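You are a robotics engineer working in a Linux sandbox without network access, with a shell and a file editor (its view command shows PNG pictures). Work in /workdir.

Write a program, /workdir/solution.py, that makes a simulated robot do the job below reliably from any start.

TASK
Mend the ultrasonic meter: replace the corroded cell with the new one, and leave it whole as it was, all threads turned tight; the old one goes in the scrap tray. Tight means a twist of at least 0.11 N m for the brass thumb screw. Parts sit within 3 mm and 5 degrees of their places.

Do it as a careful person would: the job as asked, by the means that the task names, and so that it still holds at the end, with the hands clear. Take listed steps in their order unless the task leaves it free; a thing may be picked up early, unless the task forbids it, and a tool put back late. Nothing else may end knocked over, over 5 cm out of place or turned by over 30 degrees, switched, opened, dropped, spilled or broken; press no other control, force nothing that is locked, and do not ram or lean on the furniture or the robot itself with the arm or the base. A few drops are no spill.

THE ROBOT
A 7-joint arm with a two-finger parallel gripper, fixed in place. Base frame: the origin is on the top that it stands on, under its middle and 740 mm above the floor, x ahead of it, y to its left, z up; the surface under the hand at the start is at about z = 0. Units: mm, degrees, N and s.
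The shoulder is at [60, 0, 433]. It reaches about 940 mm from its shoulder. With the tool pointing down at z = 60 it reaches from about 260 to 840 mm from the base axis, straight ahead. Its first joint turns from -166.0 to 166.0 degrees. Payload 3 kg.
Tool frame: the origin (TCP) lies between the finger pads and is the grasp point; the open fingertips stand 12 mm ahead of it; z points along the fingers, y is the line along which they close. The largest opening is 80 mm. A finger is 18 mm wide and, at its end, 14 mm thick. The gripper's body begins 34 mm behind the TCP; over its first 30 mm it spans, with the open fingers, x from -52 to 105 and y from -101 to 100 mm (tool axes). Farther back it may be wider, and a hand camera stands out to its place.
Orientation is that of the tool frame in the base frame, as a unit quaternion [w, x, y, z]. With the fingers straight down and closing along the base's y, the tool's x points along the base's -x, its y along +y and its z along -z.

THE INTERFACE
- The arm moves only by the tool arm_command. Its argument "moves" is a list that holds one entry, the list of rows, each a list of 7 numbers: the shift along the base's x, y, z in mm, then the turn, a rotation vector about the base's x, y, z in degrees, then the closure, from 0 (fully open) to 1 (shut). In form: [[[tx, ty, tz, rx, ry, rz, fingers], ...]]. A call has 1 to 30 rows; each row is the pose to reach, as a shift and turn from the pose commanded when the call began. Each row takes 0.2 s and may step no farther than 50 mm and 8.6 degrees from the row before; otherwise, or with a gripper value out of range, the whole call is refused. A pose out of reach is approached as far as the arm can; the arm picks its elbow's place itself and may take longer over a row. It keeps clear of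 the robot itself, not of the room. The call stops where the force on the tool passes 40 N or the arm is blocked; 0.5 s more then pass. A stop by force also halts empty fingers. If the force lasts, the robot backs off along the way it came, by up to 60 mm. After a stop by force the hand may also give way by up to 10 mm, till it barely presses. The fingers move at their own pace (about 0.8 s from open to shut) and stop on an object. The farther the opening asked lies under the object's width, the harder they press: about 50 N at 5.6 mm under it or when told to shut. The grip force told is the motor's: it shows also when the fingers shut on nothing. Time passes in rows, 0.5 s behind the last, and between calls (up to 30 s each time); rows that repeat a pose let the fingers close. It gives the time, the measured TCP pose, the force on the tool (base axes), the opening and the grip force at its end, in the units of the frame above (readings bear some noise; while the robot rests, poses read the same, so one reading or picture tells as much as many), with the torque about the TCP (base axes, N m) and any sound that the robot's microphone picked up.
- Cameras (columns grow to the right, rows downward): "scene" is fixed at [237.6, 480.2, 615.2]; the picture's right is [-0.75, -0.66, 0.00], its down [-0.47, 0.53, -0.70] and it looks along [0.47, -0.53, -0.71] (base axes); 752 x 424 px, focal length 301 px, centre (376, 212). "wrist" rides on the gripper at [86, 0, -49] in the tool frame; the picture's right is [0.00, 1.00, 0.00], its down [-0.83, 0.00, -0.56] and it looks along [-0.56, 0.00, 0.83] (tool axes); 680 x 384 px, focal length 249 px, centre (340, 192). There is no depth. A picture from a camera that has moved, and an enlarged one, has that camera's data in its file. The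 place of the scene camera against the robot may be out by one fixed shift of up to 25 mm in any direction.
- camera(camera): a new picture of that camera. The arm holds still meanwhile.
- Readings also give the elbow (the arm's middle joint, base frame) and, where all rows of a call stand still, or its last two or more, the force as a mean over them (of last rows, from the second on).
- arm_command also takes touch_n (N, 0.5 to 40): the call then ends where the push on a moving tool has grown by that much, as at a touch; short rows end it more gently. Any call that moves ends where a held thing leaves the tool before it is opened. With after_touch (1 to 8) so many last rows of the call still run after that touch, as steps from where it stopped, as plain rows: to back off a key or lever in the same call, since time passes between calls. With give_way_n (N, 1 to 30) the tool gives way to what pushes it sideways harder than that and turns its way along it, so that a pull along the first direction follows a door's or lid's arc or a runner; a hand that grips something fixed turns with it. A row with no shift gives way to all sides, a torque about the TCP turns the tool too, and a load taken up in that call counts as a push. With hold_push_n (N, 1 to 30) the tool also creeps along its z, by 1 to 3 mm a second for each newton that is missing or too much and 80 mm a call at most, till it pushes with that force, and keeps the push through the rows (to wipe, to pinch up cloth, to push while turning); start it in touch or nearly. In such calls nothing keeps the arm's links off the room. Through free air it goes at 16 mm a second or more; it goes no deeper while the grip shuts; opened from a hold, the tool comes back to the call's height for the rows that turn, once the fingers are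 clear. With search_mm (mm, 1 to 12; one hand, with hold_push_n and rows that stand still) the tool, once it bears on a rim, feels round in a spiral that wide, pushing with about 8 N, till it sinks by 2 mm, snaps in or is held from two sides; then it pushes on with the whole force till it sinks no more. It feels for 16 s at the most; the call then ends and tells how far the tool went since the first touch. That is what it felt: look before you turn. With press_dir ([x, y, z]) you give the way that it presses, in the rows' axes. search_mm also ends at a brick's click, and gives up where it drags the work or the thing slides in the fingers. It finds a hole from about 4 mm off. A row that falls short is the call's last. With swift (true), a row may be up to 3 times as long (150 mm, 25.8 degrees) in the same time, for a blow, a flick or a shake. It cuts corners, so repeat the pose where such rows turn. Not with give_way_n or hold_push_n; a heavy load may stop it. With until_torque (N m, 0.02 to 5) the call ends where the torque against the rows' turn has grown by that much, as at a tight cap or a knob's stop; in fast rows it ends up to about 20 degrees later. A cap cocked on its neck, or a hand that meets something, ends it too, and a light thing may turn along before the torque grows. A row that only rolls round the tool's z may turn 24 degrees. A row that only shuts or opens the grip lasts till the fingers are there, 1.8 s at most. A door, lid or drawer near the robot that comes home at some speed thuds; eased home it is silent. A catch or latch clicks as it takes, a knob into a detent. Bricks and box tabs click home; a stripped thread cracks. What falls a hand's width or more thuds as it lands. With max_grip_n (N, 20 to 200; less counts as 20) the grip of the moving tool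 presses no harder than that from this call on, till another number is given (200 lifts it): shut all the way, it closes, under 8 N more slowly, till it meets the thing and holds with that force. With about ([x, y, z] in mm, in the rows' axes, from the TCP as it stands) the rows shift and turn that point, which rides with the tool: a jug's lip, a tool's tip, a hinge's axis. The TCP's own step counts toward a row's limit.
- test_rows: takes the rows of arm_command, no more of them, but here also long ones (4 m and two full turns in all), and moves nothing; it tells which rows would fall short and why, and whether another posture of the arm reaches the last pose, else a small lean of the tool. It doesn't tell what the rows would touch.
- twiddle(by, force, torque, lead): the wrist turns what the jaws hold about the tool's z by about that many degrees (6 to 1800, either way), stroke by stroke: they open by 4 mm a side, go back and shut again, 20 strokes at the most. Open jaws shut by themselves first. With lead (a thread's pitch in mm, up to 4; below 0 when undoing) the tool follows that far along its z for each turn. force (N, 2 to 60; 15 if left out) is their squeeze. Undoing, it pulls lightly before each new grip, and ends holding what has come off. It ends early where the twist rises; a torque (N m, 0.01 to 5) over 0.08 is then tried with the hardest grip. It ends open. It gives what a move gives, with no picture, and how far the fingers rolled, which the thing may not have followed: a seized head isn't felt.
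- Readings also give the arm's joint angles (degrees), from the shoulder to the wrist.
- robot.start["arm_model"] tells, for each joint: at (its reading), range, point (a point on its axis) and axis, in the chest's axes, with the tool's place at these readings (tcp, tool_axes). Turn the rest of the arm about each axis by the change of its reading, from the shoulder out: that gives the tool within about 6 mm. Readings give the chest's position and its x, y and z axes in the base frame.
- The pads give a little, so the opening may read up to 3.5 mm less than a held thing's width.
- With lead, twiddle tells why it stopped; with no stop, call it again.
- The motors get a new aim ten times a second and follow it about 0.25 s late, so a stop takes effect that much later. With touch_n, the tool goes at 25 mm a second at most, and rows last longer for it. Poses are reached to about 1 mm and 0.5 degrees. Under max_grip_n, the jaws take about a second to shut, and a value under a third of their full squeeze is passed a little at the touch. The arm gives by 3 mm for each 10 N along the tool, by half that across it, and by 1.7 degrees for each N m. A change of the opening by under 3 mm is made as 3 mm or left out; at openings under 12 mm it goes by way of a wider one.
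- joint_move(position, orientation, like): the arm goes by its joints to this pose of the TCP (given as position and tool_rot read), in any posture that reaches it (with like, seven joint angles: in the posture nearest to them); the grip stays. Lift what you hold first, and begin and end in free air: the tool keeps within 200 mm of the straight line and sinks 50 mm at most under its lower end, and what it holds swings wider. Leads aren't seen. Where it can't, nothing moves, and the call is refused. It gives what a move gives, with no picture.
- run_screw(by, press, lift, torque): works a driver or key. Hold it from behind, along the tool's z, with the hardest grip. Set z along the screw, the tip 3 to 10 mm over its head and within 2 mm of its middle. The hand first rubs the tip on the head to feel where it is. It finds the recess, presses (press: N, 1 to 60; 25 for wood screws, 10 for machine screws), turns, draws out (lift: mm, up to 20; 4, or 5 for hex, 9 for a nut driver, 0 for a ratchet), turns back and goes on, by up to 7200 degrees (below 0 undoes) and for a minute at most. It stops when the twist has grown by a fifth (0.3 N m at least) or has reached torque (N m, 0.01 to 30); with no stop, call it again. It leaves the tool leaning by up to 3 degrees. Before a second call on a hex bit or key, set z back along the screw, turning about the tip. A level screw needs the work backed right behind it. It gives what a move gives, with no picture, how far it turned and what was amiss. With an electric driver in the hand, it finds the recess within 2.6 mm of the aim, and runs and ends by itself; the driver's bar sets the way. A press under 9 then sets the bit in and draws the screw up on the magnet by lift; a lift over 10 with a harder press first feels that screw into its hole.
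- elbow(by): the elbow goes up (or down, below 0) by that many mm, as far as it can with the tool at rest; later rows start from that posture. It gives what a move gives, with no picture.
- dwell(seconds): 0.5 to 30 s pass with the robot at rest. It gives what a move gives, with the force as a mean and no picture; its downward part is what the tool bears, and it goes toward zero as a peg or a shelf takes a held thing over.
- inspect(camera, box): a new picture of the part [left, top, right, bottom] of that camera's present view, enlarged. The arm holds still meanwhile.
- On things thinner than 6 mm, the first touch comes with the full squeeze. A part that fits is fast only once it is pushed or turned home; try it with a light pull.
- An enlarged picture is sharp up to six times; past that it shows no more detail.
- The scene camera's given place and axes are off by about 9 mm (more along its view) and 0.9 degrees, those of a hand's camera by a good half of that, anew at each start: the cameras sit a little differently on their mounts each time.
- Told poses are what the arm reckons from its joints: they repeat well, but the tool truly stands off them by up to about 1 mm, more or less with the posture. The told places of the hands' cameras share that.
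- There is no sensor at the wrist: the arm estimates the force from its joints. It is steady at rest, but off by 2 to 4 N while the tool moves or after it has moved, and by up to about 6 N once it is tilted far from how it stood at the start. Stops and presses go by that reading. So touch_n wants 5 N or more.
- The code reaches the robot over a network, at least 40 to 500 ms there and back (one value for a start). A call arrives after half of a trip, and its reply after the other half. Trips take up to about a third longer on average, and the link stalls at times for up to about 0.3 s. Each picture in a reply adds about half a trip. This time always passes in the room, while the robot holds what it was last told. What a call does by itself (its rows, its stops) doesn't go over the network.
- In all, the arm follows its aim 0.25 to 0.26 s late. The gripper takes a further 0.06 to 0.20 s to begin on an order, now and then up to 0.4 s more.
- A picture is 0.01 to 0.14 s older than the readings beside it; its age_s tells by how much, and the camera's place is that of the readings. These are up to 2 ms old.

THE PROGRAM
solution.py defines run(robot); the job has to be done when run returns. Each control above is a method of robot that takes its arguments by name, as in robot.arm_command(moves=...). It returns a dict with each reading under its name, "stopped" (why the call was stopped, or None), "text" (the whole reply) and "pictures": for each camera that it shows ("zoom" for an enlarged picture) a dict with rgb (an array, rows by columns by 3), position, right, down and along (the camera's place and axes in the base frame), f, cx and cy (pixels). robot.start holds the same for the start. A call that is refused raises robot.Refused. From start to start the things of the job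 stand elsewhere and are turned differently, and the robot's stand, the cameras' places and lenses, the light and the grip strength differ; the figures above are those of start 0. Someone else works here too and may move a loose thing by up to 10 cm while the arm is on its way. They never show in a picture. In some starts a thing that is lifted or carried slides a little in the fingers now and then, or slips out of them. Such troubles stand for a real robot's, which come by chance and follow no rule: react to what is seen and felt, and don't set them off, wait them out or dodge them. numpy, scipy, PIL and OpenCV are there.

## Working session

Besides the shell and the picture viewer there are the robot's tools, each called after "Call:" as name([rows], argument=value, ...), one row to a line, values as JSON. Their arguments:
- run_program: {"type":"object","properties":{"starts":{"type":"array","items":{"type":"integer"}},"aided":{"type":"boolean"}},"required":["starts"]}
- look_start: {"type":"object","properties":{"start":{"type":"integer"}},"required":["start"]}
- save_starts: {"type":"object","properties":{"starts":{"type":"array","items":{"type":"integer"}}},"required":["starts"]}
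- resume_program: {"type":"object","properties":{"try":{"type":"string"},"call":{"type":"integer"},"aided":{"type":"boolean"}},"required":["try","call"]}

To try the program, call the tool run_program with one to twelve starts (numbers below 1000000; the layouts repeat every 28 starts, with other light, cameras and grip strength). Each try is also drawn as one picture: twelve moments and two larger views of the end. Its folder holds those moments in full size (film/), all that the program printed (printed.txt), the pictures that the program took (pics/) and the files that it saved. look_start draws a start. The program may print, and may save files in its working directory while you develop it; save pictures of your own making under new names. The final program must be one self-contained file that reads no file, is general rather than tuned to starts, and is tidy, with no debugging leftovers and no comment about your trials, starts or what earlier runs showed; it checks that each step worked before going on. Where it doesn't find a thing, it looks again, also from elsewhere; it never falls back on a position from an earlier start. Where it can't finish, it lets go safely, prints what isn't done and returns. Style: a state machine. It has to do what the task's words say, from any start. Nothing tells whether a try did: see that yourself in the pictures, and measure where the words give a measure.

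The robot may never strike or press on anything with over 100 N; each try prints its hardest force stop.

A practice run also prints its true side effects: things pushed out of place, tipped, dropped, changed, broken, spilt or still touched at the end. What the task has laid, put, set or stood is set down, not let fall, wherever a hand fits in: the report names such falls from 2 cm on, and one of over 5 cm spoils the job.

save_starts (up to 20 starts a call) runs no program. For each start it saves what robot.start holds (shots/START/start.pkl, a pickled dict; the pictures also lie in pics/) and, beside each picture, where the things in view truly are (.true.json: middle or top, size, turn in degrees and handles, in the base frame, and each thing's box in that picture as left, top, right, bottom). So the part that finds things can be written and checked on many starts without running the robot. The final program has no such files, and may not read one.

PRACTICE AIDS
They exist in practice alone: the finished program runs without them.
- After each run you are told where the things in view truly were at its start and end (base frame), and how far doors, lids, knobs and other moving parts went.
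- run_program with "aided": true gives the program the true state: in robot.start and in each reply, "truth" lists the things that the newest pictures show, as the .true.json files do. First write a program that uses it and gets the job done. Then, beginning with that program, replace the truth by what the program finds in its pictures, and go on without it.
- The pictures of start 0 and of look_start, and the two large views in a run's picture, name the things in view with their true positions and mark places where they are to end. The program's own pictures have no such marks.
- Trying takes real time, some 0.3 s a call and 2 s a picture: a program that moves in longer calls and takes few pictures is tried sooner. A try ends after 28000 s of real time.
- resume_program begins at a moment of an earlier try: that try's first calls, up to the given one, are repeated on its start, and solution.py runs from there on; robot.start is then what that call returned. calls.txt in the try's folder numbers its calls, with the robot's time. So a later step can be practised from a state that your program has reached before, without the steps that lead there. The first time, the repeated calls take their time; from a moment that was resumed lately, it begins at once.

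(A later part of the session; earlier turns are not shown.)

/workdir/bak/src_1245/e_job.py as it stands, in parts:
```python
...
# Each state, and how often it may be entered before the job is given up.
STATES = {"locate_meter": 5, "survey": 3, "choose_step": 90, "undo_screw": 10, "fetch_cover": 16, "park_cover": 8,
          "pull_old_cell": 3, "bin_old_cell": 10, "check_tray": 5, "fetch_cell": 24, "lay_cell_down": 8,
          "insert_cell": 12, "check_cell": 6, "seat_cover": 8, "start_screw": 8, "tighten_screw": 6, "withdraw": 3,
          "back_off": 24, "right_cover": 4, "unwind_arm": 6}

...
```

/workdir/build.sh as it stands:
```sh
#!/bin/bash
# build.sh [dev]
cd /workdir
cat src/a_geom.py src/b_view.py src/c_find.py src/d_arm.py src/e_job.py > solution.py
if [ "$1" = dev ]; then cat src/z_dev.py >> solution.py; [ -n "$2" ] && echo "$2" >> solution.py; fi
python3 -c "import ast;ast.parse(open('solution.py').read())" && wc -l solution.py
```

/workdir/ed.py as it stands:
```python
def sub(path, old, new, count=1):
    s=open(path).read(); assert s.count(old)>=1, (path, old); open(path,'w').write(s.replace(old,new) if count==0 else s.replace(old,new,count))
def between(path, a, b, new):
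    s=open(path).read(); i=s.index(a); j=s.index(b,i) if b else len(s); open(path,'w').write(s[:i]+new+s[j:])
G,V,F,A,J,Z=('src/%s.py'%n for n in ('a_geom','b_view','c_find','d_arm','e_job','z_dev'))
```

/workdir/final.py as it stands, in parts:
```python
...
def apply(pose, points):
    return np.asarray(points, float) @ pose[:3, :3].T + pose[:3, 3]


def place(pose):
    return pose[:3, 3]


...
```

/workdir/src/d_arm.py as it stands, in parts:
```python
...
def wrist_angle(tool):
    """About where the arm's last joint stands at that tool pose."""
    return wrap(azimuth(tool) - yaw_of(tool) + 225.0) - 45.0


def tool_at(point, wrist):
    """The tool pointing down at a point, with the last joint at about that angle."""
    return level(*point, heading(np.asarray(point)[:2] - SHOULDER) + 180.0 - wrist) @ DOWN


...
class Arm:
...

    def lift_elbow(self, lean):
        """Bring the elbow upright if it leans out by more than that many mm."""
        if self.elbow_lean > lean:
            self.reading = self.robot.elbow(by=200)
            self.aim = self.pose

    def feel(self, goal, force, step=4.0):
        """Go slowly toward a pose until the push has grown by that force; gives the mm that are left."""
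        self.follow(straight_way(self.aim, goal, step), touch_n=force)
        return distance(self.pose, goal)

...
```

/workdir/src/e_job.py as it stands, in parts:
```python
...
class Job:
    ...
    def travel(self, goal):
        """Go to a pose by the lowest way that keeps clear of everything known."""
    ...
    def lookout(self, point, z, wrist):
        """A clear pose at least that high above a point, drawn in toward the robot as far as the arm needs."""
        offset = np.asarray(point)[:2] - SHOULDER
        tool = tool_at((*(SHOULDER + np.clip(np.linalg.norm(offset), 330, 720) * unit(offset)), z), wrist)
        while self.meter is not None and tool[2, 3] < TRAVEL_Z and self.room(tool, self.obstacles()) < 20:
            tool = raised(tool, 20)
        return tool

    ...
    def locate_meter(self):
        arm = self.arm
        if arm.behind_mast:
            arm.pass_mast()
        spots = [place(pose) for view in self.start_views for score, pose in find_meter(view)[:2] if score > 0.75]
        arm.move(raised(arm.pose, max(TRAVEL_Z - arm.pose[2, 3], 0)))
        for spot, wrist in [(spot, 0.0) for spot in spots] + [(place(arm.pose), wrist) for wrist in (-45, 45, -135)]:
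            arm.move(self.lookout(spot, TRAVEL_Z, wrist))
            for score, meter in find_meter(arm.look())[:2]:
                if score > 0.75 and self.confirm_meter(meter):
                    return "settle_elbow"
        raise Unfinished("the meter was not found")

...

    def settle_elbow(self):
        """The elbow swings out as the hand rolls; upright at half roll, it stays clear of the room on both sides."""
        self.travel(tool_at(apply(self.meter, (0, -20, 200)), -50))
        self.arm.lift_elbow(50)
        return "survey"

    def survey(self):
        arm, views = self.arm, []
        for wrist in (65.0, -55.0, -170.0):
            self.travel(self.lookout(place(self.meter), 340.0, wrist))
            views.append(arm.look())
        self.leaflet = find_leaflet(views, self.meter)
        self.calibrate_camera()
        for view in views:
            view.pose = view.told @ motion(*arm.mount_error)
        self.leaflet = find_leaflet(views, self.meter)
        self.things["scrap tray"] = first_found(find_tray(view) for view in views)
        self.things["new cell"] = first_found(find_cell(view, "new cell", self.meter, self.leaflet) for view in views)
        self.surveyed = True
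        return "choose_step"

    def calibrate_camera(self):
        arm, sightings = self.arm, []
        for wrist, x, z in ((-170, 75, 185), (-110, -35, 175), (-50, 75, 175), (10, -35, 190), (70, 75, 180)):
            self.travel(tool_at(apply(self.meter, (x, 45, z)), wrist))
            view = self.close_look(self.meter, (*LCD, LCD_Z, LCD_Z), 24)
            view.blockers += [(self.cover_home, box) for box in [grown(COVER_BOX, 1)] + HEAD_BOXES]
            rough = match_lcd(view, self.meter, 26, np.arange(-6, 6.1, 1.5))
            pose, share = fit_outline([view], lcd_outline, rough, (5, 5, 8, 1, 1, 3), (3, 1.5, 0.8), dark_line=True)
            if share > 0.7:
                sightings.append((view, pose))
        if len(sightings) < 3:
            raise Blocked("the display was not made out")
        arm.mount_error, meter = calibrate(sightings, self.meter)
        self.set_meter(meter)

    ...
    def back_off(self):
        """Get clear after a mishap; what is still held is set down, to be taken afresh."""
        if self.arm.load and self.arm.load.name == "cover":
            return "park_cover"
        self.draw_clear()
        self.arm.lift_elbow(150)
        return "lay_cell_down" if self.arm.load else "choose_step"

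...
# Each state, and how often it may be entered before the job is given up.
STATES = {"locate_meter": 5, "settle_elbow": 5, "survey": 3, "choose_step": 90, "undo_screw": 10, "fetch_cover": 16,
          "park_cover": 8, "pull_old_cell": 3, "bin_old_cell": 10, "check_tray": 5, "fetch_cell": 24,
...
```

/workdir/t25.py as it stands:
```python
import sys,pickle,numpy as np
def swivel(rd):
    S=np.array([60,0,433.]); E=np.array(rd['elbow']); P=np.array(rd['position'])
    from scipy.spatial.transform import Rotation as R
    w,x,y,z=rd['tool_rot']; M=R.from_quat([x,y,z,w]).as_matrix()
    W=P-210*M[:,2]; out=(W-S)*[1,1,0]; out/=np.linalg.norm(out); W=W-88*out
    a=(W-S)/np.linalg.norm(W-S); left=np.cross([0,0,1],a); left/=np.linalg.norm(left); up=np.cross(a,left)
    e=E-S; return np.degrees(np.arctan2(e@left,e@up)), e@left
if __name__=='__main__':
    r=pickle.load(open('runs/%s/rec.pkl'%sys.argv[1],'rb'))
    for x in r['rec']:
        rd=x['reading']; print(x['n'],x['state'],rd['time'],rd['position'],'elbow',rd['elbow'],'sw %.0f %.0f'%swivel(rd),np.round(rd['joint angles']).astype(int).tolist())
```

```bash
cd /workdir; cp final.py solution.py; python3 t25.py 067_start1026 | cut -c1-150; grep -h "fall\|short" runs/0[4-6]*/log.txt | cut -c1-200 | head
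```

```text
3 locate_meter 4.2 [183.5, 446.8, 379.3] elbow [84.9, 17.0, 758.1] sw -4 -19 [94, -11, -19, 138, -4, 52, 3]
5 locate_meter 7.5 [206.7, 442.9, 380.2] elbow [78.9, 20.1, 758.0] sw -2 -12 [83, -10, -12, 138, -2, 52, 67]
8 survey 16.0 [212.9, 444.4, 340.7] elbow [84.0, 43.0, 755.9] sw -2 -9 [85, -6, -14, 140, -2, 46, 67]
10 survey 20.6 [213.4, 444.4, 340.2] elbow [89.0, 42.0, 756.1] sw -3 -14 [94, -6, -22, 140, -4, 46, -52]
12 survey 25.0 [213.5, 443.8, 339.9] elbow [94.7, 39.9, 755.0] sw -4 -20 [102, -7, -31, 140, -5, 46, -166]
14 survey 29.9 [258.1, 369.8, 185.1] elbow [83.9, 137.3, 728.1] sw 8 44 [99, 12, -33, 152, 19, 20, -184]
16 survey 32.8 [257.8, 479.5, 174.4] elbow [46.0, 211.9, 681.0] sw 19 94 [107, 28, -36, 131, 34, 30, -134]
18 survey 36.0 [258.1, 368.9, 175.1] elbow [30.0, 170.1, 709.9] sw 20 107 [122, 21, -52, 149, 45, 23, -82]
20 survey 38.9 [258.0, 480.0, 189.8] elbow [-23.2, 224.1, 656.0] sw 35 162 [127, 38, -57, 130, 52, 41, -25]
22 survey 42.1 [258.3, 369.0, 180.1] elbow [-57.9, 195.1, 666.9] sw 39 196 [141, 37, -69, 147, 66, 39, 25]
81 fetch_cover 213.2 [209.3, 439.9, 146.2] elbow [-32.0, 215.0, 660.9] sw 31 156 [129, 35, -49, 138, 58, 31, -59]
87 park_cover 221.8 [209.3, 440.0, 128.0] elbow [-34.1, 226.9, 647.9] sw 32 161 [126, 38, -46, 137, 62, 30, -62]
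90 park_cover 227.5 [265.9, 440.1, 128.8] elbow [-4.9, 245.0, 639.0] sw 34 163 [119, 40, -46, 133, 62, 32, -68]
93 park_cover 230.8 [266.3, 440.3, 117.2] elbow [-2.8, 250.9, 632.0] sw 34 164 [117, 41, -44, 132, 63, 31, -69]
98 park_cover 236.9 [264.6, 440.0, 150.5] elbow [-9.0, 231.0, 653.0] sw 33 160 [122, 37, -50, 134, 57, 33, -64]
105 bin_old_cell 251.9 [285.3, 683.6, 120.4] elbow [62.2, 315.0, 518.0] sw 36 96 [98, 63, -36, 79, 41, 51, -88]
111 check_tray 262.1 [331.3, 670.0, 120.1] elbow [80.0, 316.0, 511.8] sw 38 100 [96, 64, -38, 78, 43, 53, -88]
113 fetch_cell 265.3 [340.7, 328.6, 160.0] elbow [58.0, 201.9, 690.0] sw 25 133 [109, 27, -50, 145, 53, 26, -105]
116 fetch_cell 271.8 [345.5, 328.2, 64.9] elbow [28.0, 287.1, 586.0] sw 44 212 [108, 51, -45, 135, 84, 34, -22]
123 insert_cell 286.5 [163.7, 444.3, 129.4] elbow [-64.9, 210.1, 649.1] sw 32 160 [135, 37, -46, 140, 57, 23, -49]
125 insert_cell 288.6 [207.9, 445.0, 129.1] elbow [-42.1, 226.1, 646.1] sw 32 159 [128, 38, -45, 138, 56, 23, -54]
127 insert_cell 290.2 [208.3, 445.4, 116.5] elbow [-43.9, 234.0, 636.0] sw 33 163 [126, 40, -43, 136, 60, 22, -56]
138 check_cell 306.8 [210.0, 439.6, 153.4] elbow [-14.1, 208.1, 674.0] sw 27 137 [126, 31, -47, 139, 52, 28, -56]
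140 fetch_cover 309.2 [267.4, 440.1, 233.6] elbow [1.2, 172.0, 704.0] sw 25 126 [133, 25, -66, 138, 39, 38, -46]
142 fetch_cover 313.0 [267.0, 440.6, 151.4] elbow [5.9, 226.9, 661.1] sw 29 145 [118, 35, -47, 135, 53, 31, -61]
148 seat_cover 323.3 [266.7, 440.6, 128.1] elbow [9.9, 241.9, 647.1] sw 30 148 [115, 37, -42, 133, 57, 29, -64]
151 seat_cover 328.9 [209.0, 440.3, 127.8] elbow [-13.9, 225.0, 658.0] sw 28 142 [121, 35, -42, 137, 57, 26, -59]
154 seat_cover 332.6 [208.9, 440.2, 110.1] elbow [-10.0, 236.9, 647.0] sw 28 142 [118, 37, -38, 136, 61, 24, -62]
159 seat_cover 338.8 [209.3, 439.8, 144.8] elbow [-12.8, 212.9, 668.8] sw 27 138 [124, 32, -45, 139, 55, 28, -57]
       !! Stuck ('the arm fell short',) at ['fetch_cell:1479', 'travel:1136', 'move:923', 'follow:915', 'rows:905']
       !! Stuck ('the arm fell short',) at ['fetch_cover:1378', 'move:923', 'follow:915', 'rows:905']
       !! Stuck ('the arm fell short',) at ['unwind_arm:1613', 'draw_clear:1601', 'follow:915', 'rows:905']
       !! Stuck ('the arm fell short',) at ['fetch_cover:1378', 'move:923', 'follow:915', 'rows:905']
       !! Stuck ('the arm fell short',) at ['unwind_arm:1613', 'draw_clear:1601', 'follow:915', 'rows:905']
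       !! Stuck ('the arm fell short',) at ['park_cover:1458', 'set_cover_down:1443', '_tip:1805', 'open:970', 'rows:921']
       !! Stuck ('the arm fell short',) at ['unwind_arm:1643', 'draw_clear:1631', 'follow:931', 'rows:921']
       !! Stuck ('the arm fell short',) at ['park_cover:1458', 'set_cover_down:1443', '_tip:1805', 'open:970', 'rows:921']
       !! Stuck ('the arm fell short',) at ['unwind_arm:1643', 'draw_clear:1631', 'follow:931', 'rows:921']
```

View /workdir/runs/067_start1026/film.png

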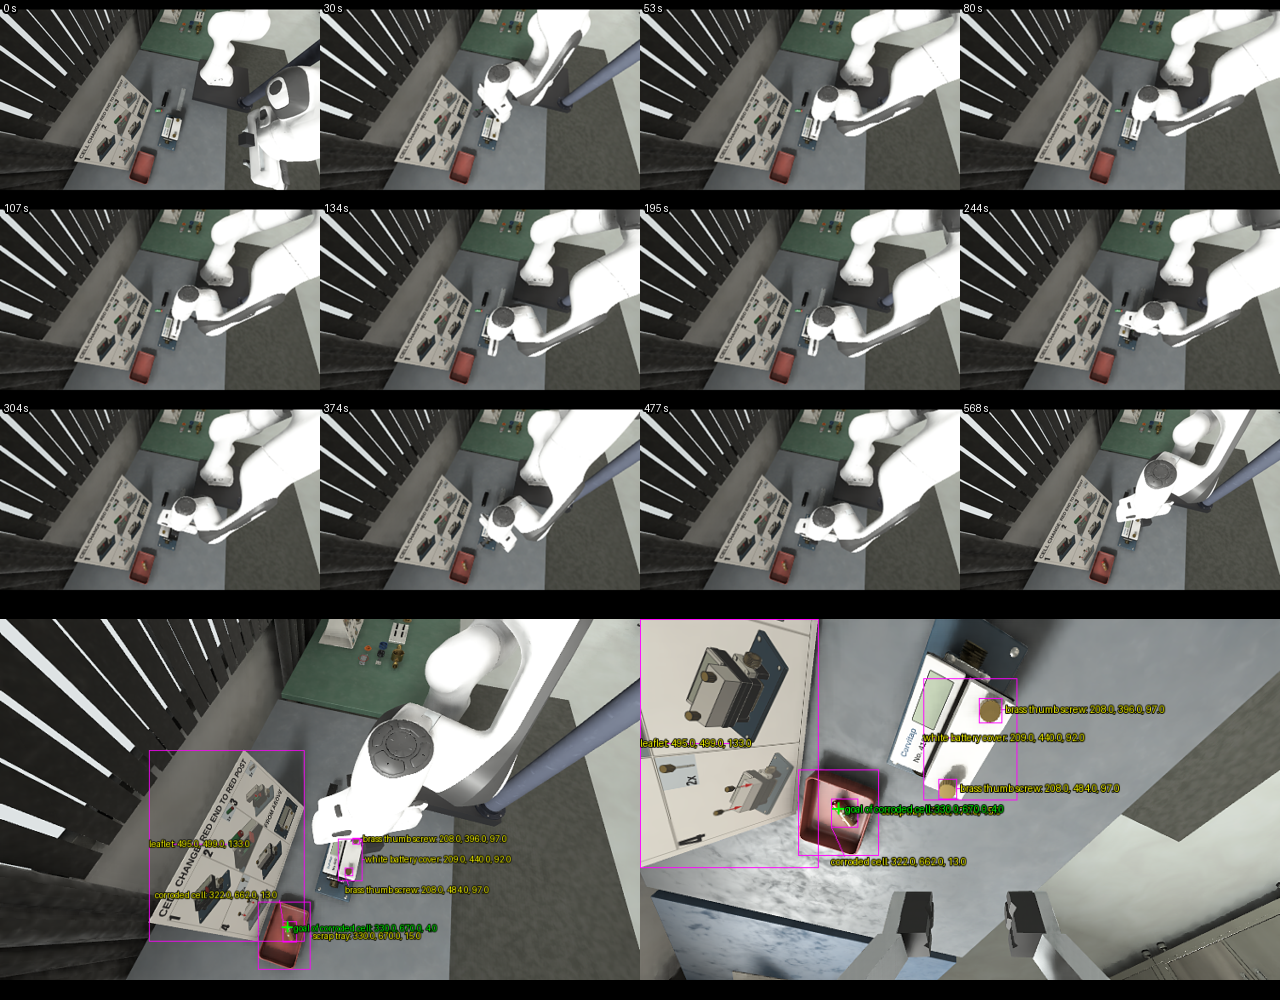

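```bash
cd /workdir && cat > e_3.py <<'E'
from ed import *
between(A,'    def lift_elbow(self','    def feel(','''    def lift_elbow(self, leeway):
        """Bring the elbow upright, clear of walls and mast, if it leans out more than the hand's roll accounts for."""
        if self.elbow_lean > leeway + 0.6 * abs(wrist_angle(self.pose) + 50):
            self.reading = self.robot.elbow(by=200)
            self.aim = self.pose

''')
sub(J,'return "settle_elbow"','return "survey"')
between(J,'    def settle_elbow(self):','    def survey(self):','')
sub(J,'''            self.travel(self.lookout(place(self.meter), 340.0, wrist))
''','''            self.travel(self.lookout(place(self.meter), 340.0, wrist))
            arm.lift_elbow(50)
''')
sub(J,'''            self.travel(tool_at(apply(self.meter, (x, 45, z)), wrist))
''','''            self.travel(tool_at(apply(self.meter, (x, 45, z)), wrist))
            arm.lift_elbow(50)
''')
sub(J,'lift_elbow(150)','lift_elbow(120)')
between(J,'STATES = {','\n\n\ndef run','''STATES = {"locate_meter": 5, "survey": 3, "choose_step": 90, "undo_screw": 10, "fetch_cover": 16, "park_cover": 8,
          "pull_old_cell": 3, "bin_old_cell": 10, "check_tray": 5, "fetch_cell": 24, "lay_cell_down": 8,
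          "insert_cell": 12, "check_cell": 6, "seat_cover": 8, "start_screw": 8, "tighten_screw": 6, "withdraw": 3,
          "back_off": 24, "right_cover": 4, "unwind_arm": 6}''')
E
python3 e_3.py && diff bak/src_1245/e_job.py src/e_job.py; diff bak/src_1245/d_arm.py src/d_arm.py; ./build.sh dev
```

```text
78a79
>         self.snags = []  # tool poses at which a cell could not be taken
254a256
>             arm.lift_elbow(50)
269a272
>             arm.lift_elbow(50)
474a478,483
>     def grasp_risk(self, tool, opening, obstacles):
>         """A cost for little room on the way down to a grasp, and for a pose that has failed before."""
>         hand, wrist = pack(hand_solids(raised(tool, 3), opening, 0)), pack(wrist_solids(tool))
>         failures = sum(distance(tool, snag) < 7 and abs(tool[:3, 1] @ snag[:3, 1]) > 0.99 for snag in self.snags)
>         return 3 * max(3 - gap(hand, obstacles), 0) + max(40 - gap(wrist, obstacles), 0) / 2 + 15 * failures
> 
483c492
<                 cost = grasp.cost + wrist_strain(tool) + max(40 - gap(pack(wrist_solids(tool)), obstacles), 0) / 2
---
>                 cost = grasp.cost + wrist_strain(tool) + self.grasp_risk(tool, grasp.opening, obstacles)
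517a527
>         self.snags.append(tool)
519a530
>         self.snags.clear()
637a649
>         self.arm.lift_elbow(120)
127a128,133
>     def elbow_lean(self):
>         """How far the elbow stands out of the upright plane through the shoulder and the tool."""
>         (x, y), (dx, dy) = self.reading["elbow"][:2] - SHOULDER, unit(place(self.pose)[:2] - SHOULDER)
>         return abs(x * dy - y * dx)
> 
>     @property
197a204,209
> 
>     def lift_elbow(self, leeway):
>         """Bring the elbow upright, clear of walls and mast, if it leans out more than the hand's roll accounts for."""
>         if self.elbow_lean > leeway + 0.6 * abs(wrist_angle(self.pose) + 50):
>             self.reading = self.robot.elbow(by=200)
>             self.aim = self.pose
1820 solution.py
```

Call:
run_program(starts=[1015,35,34,1026,1020,1019,1025,1006,1000,1001,1012,1027], aided=true)

```text
start 1015: the program ran to its end; ended at 733 s after 306 calls; force stops 0; side effects: none; picture: runs/068_start1015/film.png
truly, at the start (base frame, mm): white battery cover middle [105.0, 588.0, 92.0], turned -135.0 degrees; new cell middle [111.0, 457.0, 9.0], turned -146.0 degrees; brass thumb screw middle [136.0, 620.0, 97.0], turned -135.0 degrees; brass thumb screw middle [74.0, 557.0, 97.0], turned -135.0 degrees; scrap tray top [354.0, 665.0, 4.0], turned 45.0 degrees
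truly, at the end (base frame, mm): white battery cover middle [104.0, 588.0, 92.0], turned -135.0 degrees; brass thumb screw middle [136.0, 620.0, 97.0], turned 62.0 degrees; brass thumb screw middle [74.0, 557.0, 97.0], turned 29.0 degrees; corroded cell middle [346.0, 671.0, 13.0], turned -135.0 degrees; scrap tray top [354.0, 665.0, 4.0], turned 45.0 degrees; leaflet middle [231.0, 378.0, 133.0], turned -131.0 degrees; scrap tray middle [354.0, 665.0, 15.0], turned -135.0 degrees
L S [elbow -139>-48] u u fC pC pull bin ct fc !Blocked(the fingers find no room at the new cell) BACK fC pC fc ins lay_cell_down fc ins cc fC sC !Dropped(cover) BACK fC sC s s t t W | lean -205..7 mast 229

start 35: the program ran to its end; ended at 644 s after 278 calls; force stops 0; side effects: none; picture: runs/068_start35/film.png
truly, at the start (base frame, mm): white battery cover middle [105.0, 588.0, 92.0], turned -135.0 degrees; new cell middle [111.0, 457.0, 9.0], turned -146.0 degrees; brass thumb screw middle [137.0, 619.0, 97.0], turned -135.0 degrees; brass thumb screw middle [74.0, 557.0, 97.0], turned -135.0 degrees; scrap tray top [354.0, 664.0, 4.0], turned 45.0 degrees; leaflet middle [232.0, 378.0, 133.0], turned -131.0 degrees
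truly, at the end (base frame, mm): white battery cover middle [105.0, 589.0, 92.0], turned -135.0 degrees; brass thumb screw middle [137.0, 619.0, 97.0], turned 20.0 degrees; brass thumb screw middle [74.0, 557.0, 97.0], turned 19.0 degrees; corroded cell middle [346.0, 667.0, 13.0], turned -136.0 degrees; scrap tray top [354.0, 664.0, 4.0], turned 45.0 degrees; leaflet middle [232.0, 378.0, 133.0], turned -131.0 degrees; scrap tray middle [354.0, 664.0, 15.0], turned -135.0 degrees
L S [elbow -84>-65] [elbow -140>-62] u u fC pC pull bin ct fc !Blocked(the fingers find no room at the new cell) BACK fC pC fc ins lay_cell_down fc ins cc fC sC s s t t W | lean -140..47 mast 199

start 34: the program ran to its end; ended at 571 s after 250 calls; force stops 0; side effects: none; picture: runs/068_start34/film.png
truly, at the start (base frame, mm): white battery cover middle [105.0, 588.0, 92.0], turned -135.0 degrees; new cell middle [3.0, 472.0, 13.0], turned 16.0 degrees; brass thumb screw middle [136.0, 619.0, 97.0], turned -135.0 degrees; brass thumb screw middle [74.0, 557.0, 97.0], turned -135.0 degrees; scrap tray top [354.0, 664.0, 4.0], turned 45.0 degrees
truly, at the end (base frame, mm): white battery cover middle [105.0, 589.0, 92.0], turned -135.0 degrees; brass thumb screw middle [136.0, 619.0, 97.0], turned 16.0 degrees; brass thumb screw middle [74.0, 557.0, 97.0], turned 14.0 degrees; corroded cell middle [353.0, 664.0, 13.0], turned -135.0 degrees; scrap tray top [354.0, 664.0, 4.0], turned 45.0 degrees; scrap tray middle [354.0, 664.0, 15.0], turned -135.0 degrees; leaflet middle [409.0, 417.0, 133.0], turned -131.0 degrees
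L S [elbow -136>-37] u u fC pC pull bin ct fc ins cc fC sC s s t t W | lean -168..24 mast 208

start 1026: the program ran to its end; ended at 567 s after 231 calls; force stops 0; side effects: none; picture: runs/068_start1026/film.png
truly, at the start (base frame, mm): white battery cover middle [208.0, 440.0, 92.0], turned -90.0 degrees; new cell middle [340.0, 328.0, 9.0], turned -165.0 degrees; brass thumb screw middle [208.0, 484.0, 97.0], turned -90.0 degrees; brass thumb screw middle [208.0, 396.0, 97.0], turned -90.0 degrees; scrap tray top [330.0, 670.0, 4.0], turned 90.0 degrees
truly, at the end (base frame, mm): white battery cover middle [208.0, 440.0, 92.0], turned -90.0 degrees; brass thumb screw middle [208.0, 484.0, 97.0], turned 68.0 degrees; brass thumb screw middle [208.0, 396.0, 97.0], turned 64.0 degrees; corroded cell middle [330.0, 669.0, 13.0], turned -45.0 degrees; scrap tray top [330.0, 670.0, 4.0], turned 90.0 degrees; leaflet middle [495.0, 499.0, 133.0], turned -90.0 degrees; scrap tray middle [330.0, 670.0, 15.0], turned -90.0 degrees
L S [elbow 93>76] [elbow 124>13] u u fC pC pull bin ct fc ins cc fC sC s s t t W | lean -139..27 mast 266

start 1020: the program ran to its end; ended at 530 s after 232 calls; force stops 0; side effects: none; picture: runs/068_start1020/film.png
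truly, at the start (base frame, mm): white battery cover middle [588.0, -105.0, 92.0], turned 135.0 degrees; new cell middle [507.0, 23.0, 11.0], turned 6.0 degrees; brass thumb screw middle [619.0, -136.0, 97.0], turned 135.0 degrees; brass thumb screw middle [557.0, -74.0, 97.0], turned 135.0 degrees; scrap tray top [665.0, -354.0, 4.0], turned -45.0 degrees
truly, at the end (base frame, mm): white battery cover middle [588.0, -105.0, 92.0], turned 135.0 degrees; brass thumb screw middle [619.0, -136.0, 97.0], turned -70.0 degrees; brass thumb screw middle [557.0, -74.0, 97.0], turned -73.0 degrees; corroded cell middle [665.0, -352.0, 13.0], turned 135.0 degrees; scrap tray top [665.0, -354.0, 4.0], turned -45.0 degrees; scrap tray middle [665.0, -354.0, 15.0], turned 135.0 degrees; leaflet middle [441.0, -408.0, 133.0], turned 128.0 degrees
L S [elbow 51>51] [elbow 99>40] u u fC pC pull bin ct fc ins cc fC sC s s t t W | lean -72..67 mast 416

start 1019: the program ran to its end; ended at 526 s after 228 calls; force stops 0; side effects: none; picture: runs/068_start1019/film.png
truly, at the start (base frame, mm): white battery cover middle [158.0, 490.0, 92.0], turned -90.0 degrees; new cell middle [184.0, 333.0, 12.0], turned -27.0 degrees; brass thumb screw middle [158.0, 534.0, 97.0], turned -90.0 degrees; brass thumb screw middle [158.0, 446.0, 97.0], turned -90.0 degrees; scrap tray top [280.0, 720.0, 4.0], turned 90.0 degrees; leaflet middle [476.0, 431.0, 133.0], turned -81.0 degrees
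truly, at the end (base frame, mm): white battery cover middle [159.0, 491.0, 92.0], turned -90.0 degrees; brass thumb screw middle [158.0, 534.0, 97.0], turned 66.0 degrees; brass thumb screw middle [158.0, 446.0, 97.0], turned 65.0 degrees; corroded cell middle [277.0, 717.0, 13.0], turned -90.0 degrees; scrap tray top [280.0, 720.0, 4.0], turned 90.0 degrees; leaflet middle [476.0, 431.0, 133.0], turned -81.0 degrees; scrap tray middle [280.0, 720.0, 15.0], turned -90.0 degrees
L S u u fC pC pull bin ct fc ins cc fC sC s s t t W | lean -69..73 mast 200

start 1025: the program ran to its end; ended at 515 s after 230 calls; force stops 0; side effects: none; picture: runs/068_start1025/film.png
truly, at the start (base frame, mm): white battery cover middle [320.0, 402.0, 92.0], turned 45.0 degrees; new cell middle [386.0, 543.0, 9.0], turned 104.0 degrees; brass thumb screw middle [288.0, 371.0, 97.0], turned 45.0 degrees; brass thumb screw middle [351.0, 433.0, 97.0], turned 45.0 degrees; scrap tray top [371.0, 316.0, 4.0], turned 54.0 degrees; leaflet middle [121.0, 619.0, 133.0], turned 42.0 degrees; scrap tray middle [371.0, 316.0, 15.0], turned -126.0 degrees
truly, at the end (base frame, mm): white battery cover middle [319.0, 402.0, 92.0], turned 45.0 degrees; brass thumb screw middle [288.0, 371.0, 97.0], turned -162.0 degrees; brass thumb screw middle [351.0, 433.0, 97.0], turned -161.0 degrees; corroded cell middle [377.0, 318.0, 13.0], turned 98.0 degrees; scrap tray top [371.0, 316.0, 4.0], turned 54.0 degrees; scrap tray middle [371.0, 316.0, 15.0], turned -126.0 degrees; leaflet middle [121.0, 619.0, 133.0], turned 42.0 degrees
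L S [elbow 68>39] u u fC pC pull bin ct fc ins cc fC sC s s t t W | lean -19..105 mast 232

start 1006: the program ran to its end; ended at 557 s after 243 calls; force stops 0; side effects: none; picture: runs/068_start1006/film.png
truly, at the start (base frame, mm): white battery cover middle [588.0, -175.0, 92.0], turned 135.0 degrees; new cell middle [419.0, 32.0, 11.0], turned -103.0 degrees; brass thumb screw middle [619.0, -206.0, 97.0], turned 135.0 degrees; brass thumb screw middle [557.0, -144.0, 97.0], turned 135.0 degrees; scrap tray top [665.0, -424.0, 4.0], turned -45.0 degrees
truly, at the end (base frame, mm): white battery cover middle [588.0, -176.0, 92.0], turned 136.0 degrees; brass thumb screw middle [619.0, -206.0, 97.0], turned -73.0 degrees; brass thumb screw middle [557.0, -144.0, 97.0], turned -74.0 degrees; corroded cell middle [659.0, -426.0, 13.0], turned 135.0 degrees; scrap tray top [665.0, -424.0, 4.0], turned -45.0 degrees; leaflet middle [310.0, -308.0, 133.0], turned 138.0 degrees; scrap tray middle [665.0, -424.0, 15.0], turned 135.0 degrees
L S [elbow 64>27] u u fC pC pull bin !Dropped(old cell) BACK fc bin ct fc ins cc fC sC s s t t W | lean -37..133 mast 412

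start 1000: the program ran to its end; ended at 541 s after 243 calls; force stops 0; side effects: none; picture: runs/068_start1000/film.png
truly, at the start (base frame, mm): white battery cover middle [540.0, 242.0, 92.0], turned 180.0 degrees; new cell middle [408.0, 41.0, 9.0], turned -4.0 degrees; brass thumb screw middle [584.0, 242.0, 97.0], turned -180.0 degrees; brass thumb screw middle [496.0, 242.0, 97.0], turned -180.0 degrees; scrap tray top [770.0, 120.0, 4.0], turned 0.0 degrees; leaflet middle [514.0, -116.0, 133.0], turned 177.0 degrees; scrap tray middle [770.0, 120.0, 15.0], turned 180.0 degrees
truly, at the end (base frame, mm): white battery cover middle [540.0, 242.0, 92.0], turned -180.0 degrees; brass thumb screw middle [584.0, 242.0, 97.0], turned -28.0 degrees; brass thumb screw middle [496.0, 242.0, 97.0], turned -30.0 degrees; corroded cell middle [769.0, 119.0, 13.0], turned 180.0 degrees; scrap tray top [770.0, 120.0, 4.0], turned 0.0 degrees; scrap tray middle [770.0, 120.0, 15.0], turned 180.0 degrees; leaflet middle [514.0, -116.0, 133.0], turned 177.0 degrees
L S u u fC pC pull bin ct fc ins lay_cell_down fc ins cc fC sC s s t t W | lean -24..139 mast 333

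start 1001: the program ran to its end; ended at 551 s after 230 calls; force stops 0; side effects: none; picture: runs/068_start1001/film.png
truly, at the start (base frame, mm): white battery cover middle [540.0, 242.0, 92.0], turned 180.0 degrees; new cell middle [437.0, 338.0, 9.0], turned 164.0 degrees; brass thumb screw middle [584.0, 242.0, 97.0], turned -180.0 degrees; brass thumb screw middle [496.0, 242.0, 97.0], turned -180.0 degrees; scrap tray top [770.0, 120.0, 4.0], turned 0.0 degrees; leaflet middle [635.0, -67.0, 133.0], turned -176.0 degrees; scrap tray middle [770.0, 120.0, 15.0], turned 180.0 degrees
truly, at the end (base frame, mm): white battery cover middle [540.0, 242.0, 92.0], turned -180.0 degrees; brass thumb screw middle [584.0, 242.0, 97.0], turned -30.0 degrees; brass thumb screw middle [496.0, 242.0, 97.0], turned -33.0 degrees; corroded cell middle [771.0, 120.0, 13.0], turned 136.0 degrees; scrap tray top [770.0, 120.0, 4.0], turned 0.0 degrees; leaflet middle [635.0, -67.0, 133.0], turned -176.0 degrees; scrap tray middle [770.0, 120.0, 15.0], turned 180.0 degrees
L S u u fC pC pull bin ct fc ins cc fC sC s s t t W | lean -77..83 mast 340

start 1012: the program ran to its end; ended at 556 s after 230 calls; force stops 0; side effects: none; picture: runs/068_start1012/film.png
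truly, at the start (base frame, mm): white battery cover middle [458.0, 235.0, 92.0], turned -135.0 degrees; new cell middle [250.0, 278.0, 9.0], turned 114.0 degrees; brass thumb screw middle [489.0, 266.0, 97.0], turned -135.0 degrees; brass thumb screw middle [427.0, 204.0, 97.0], turned -135.0 degrees; scrap tray top [707.0, 311.0, 4.0], turned 45.0 degrees
truly, at the end (base frame, mm): white battery cover middle [459.0, 234.0, 92.0], turned -135.0 degrees; brass thumb screw middle [489.0, 266.0, 97.0], turned 17.0 degrees; brass thumb screw middle [427.0, 204.0, 97.0], turned 18.0 degrees; corroded cell middle [705.0, 312.0, 13.0], turned -135.0 degrees; scrap tray top [707.0, 311.0, 4.0], turned 45.0 degrees; scrap tray middle [707.0, 311.0, 15.0], turned -135.0 degrees; leaflet middle [703.0, 11.0, 133.0], turned -139.0 degrees
L S [elbow 99>35] u u fC pC pull bin ct fc ins cc fC sC s s t t W | lean -21..141 mast 277

start 1027: the program ran to its end; ended at 635 s after 232 calls; force stops 0; side effects: none; picture: runs/068_start1027/film.png
truly, at the start (base frame, mm): white battery cover middle [540.0, 342.0, 92.0], turned 180.0 degrees; new cell middle [467.0, 517.0, 9.0], turned -103.0 degrees; brass thumb screw middle [584.0, 342.0, 97.0], turned -180.0 degrees; brass thumb screw middle [496.0, 342.0, 97.0], turned -180.0 degrees; scrap tray top [770.0, 220.0, 4.0], turned 0.0 degrees; leaflet middle [433.0, 50.0, 133.0], turned 166.0 degrees
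truly, at the end (base frame, mm): white battery cover middle [540.0, 343.0, 92.0], turned -180.0 degrees; brass thumb screw middle [584.0, 342.0, 97.0], turned -27.0 degrees; brass thumb screw middle [496.0, 342.0, 97.0], turned -33.0 degrees; corroded cell middle [769.0, 226.0, 13.0], turned -180.0 degrees; scrap tray top [770.0, 220.0, 4.0], turned 0.0 degrees; leaflet middle [433.0, 50.0, 133.0], turned 166.0 degrees; scrap tray middle [770.0, 220.0, 15.0], turned -180.0 degrees
L S u u fC pC pull bin ct fc fc ins cc fC sC s s t t W | lean -61..100 mast 344
```

```bash
cd /workdir && ls && grep -n -i "twiddle" runs/068_start1015/log.txt | head -40
```

```text
bak
base.py
build.sh
cal1.py
cal2.py
cal3.py
cal4.py
cal5.py
cal6.py
drops.sh
e0.npy
e_1.py
e_2.py
e_3.py
ed.py
ex1.py
final.py
geo.py
mont.py
pics
preset.py
runs
shots
show.sh
solution.py
src
start0
t1.py
t10.py
t11.py
t12.py
t13.py
t14.py
t15.py
t16.py
t17.py
t18.py
t19.py
t2.py
t20.py
t21.pkl
t21.py
t22.pkl
t22.py
t23.py
t24.py
t25.py
t26.py
t27.py
t28.py
t3.py
t4.py
t5.py
t6.py
t7.py
t8.py
t9.py
tab.py
x_cell.py
x_coverdrop.py
x_drop.py
x_elbow.py
x_faults.py
x_notight.py
x_probe_full.py
x_side.py
x_side2.py
x_torque.py
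x_wrist.py
83:     #278 twiddle t627.5 p[135.6, 620.2, 119.1] F[-0.1, 0.9, -1.1] w28.1 g0.0 J7 35 the twist at the wrist rose to the torque asked for 
84: 627.5 twiddle ['fingers rolled: 85.0\nstrokes: 3\nstopped: the twist at the wrist rose to the torque asked for']   TRUE umb screw [136.0, 620.0, 97.0] y78.0 t0 | umb screw [74.0, 557.0, 100.0] y-38.0 t0
87:     #301 twiddle t725.4 p[73.6, 557.4, 119.2] F[0.5, 0.0, 0.1] w28.1 g0.1 J7 -15 the twist at the wrist rose to the torque asked for 
88: 725.4 twiddle ['fingers rolled: 234.0\nstrokes: 4\nstopped: the twist at the wrist rose to the torque asked for']   TRUE umb screw [136.0, 620.0, 97.0] y62.0 t0 | umb screw [74.0, 557.0, 97.0] y49.0 t0
```

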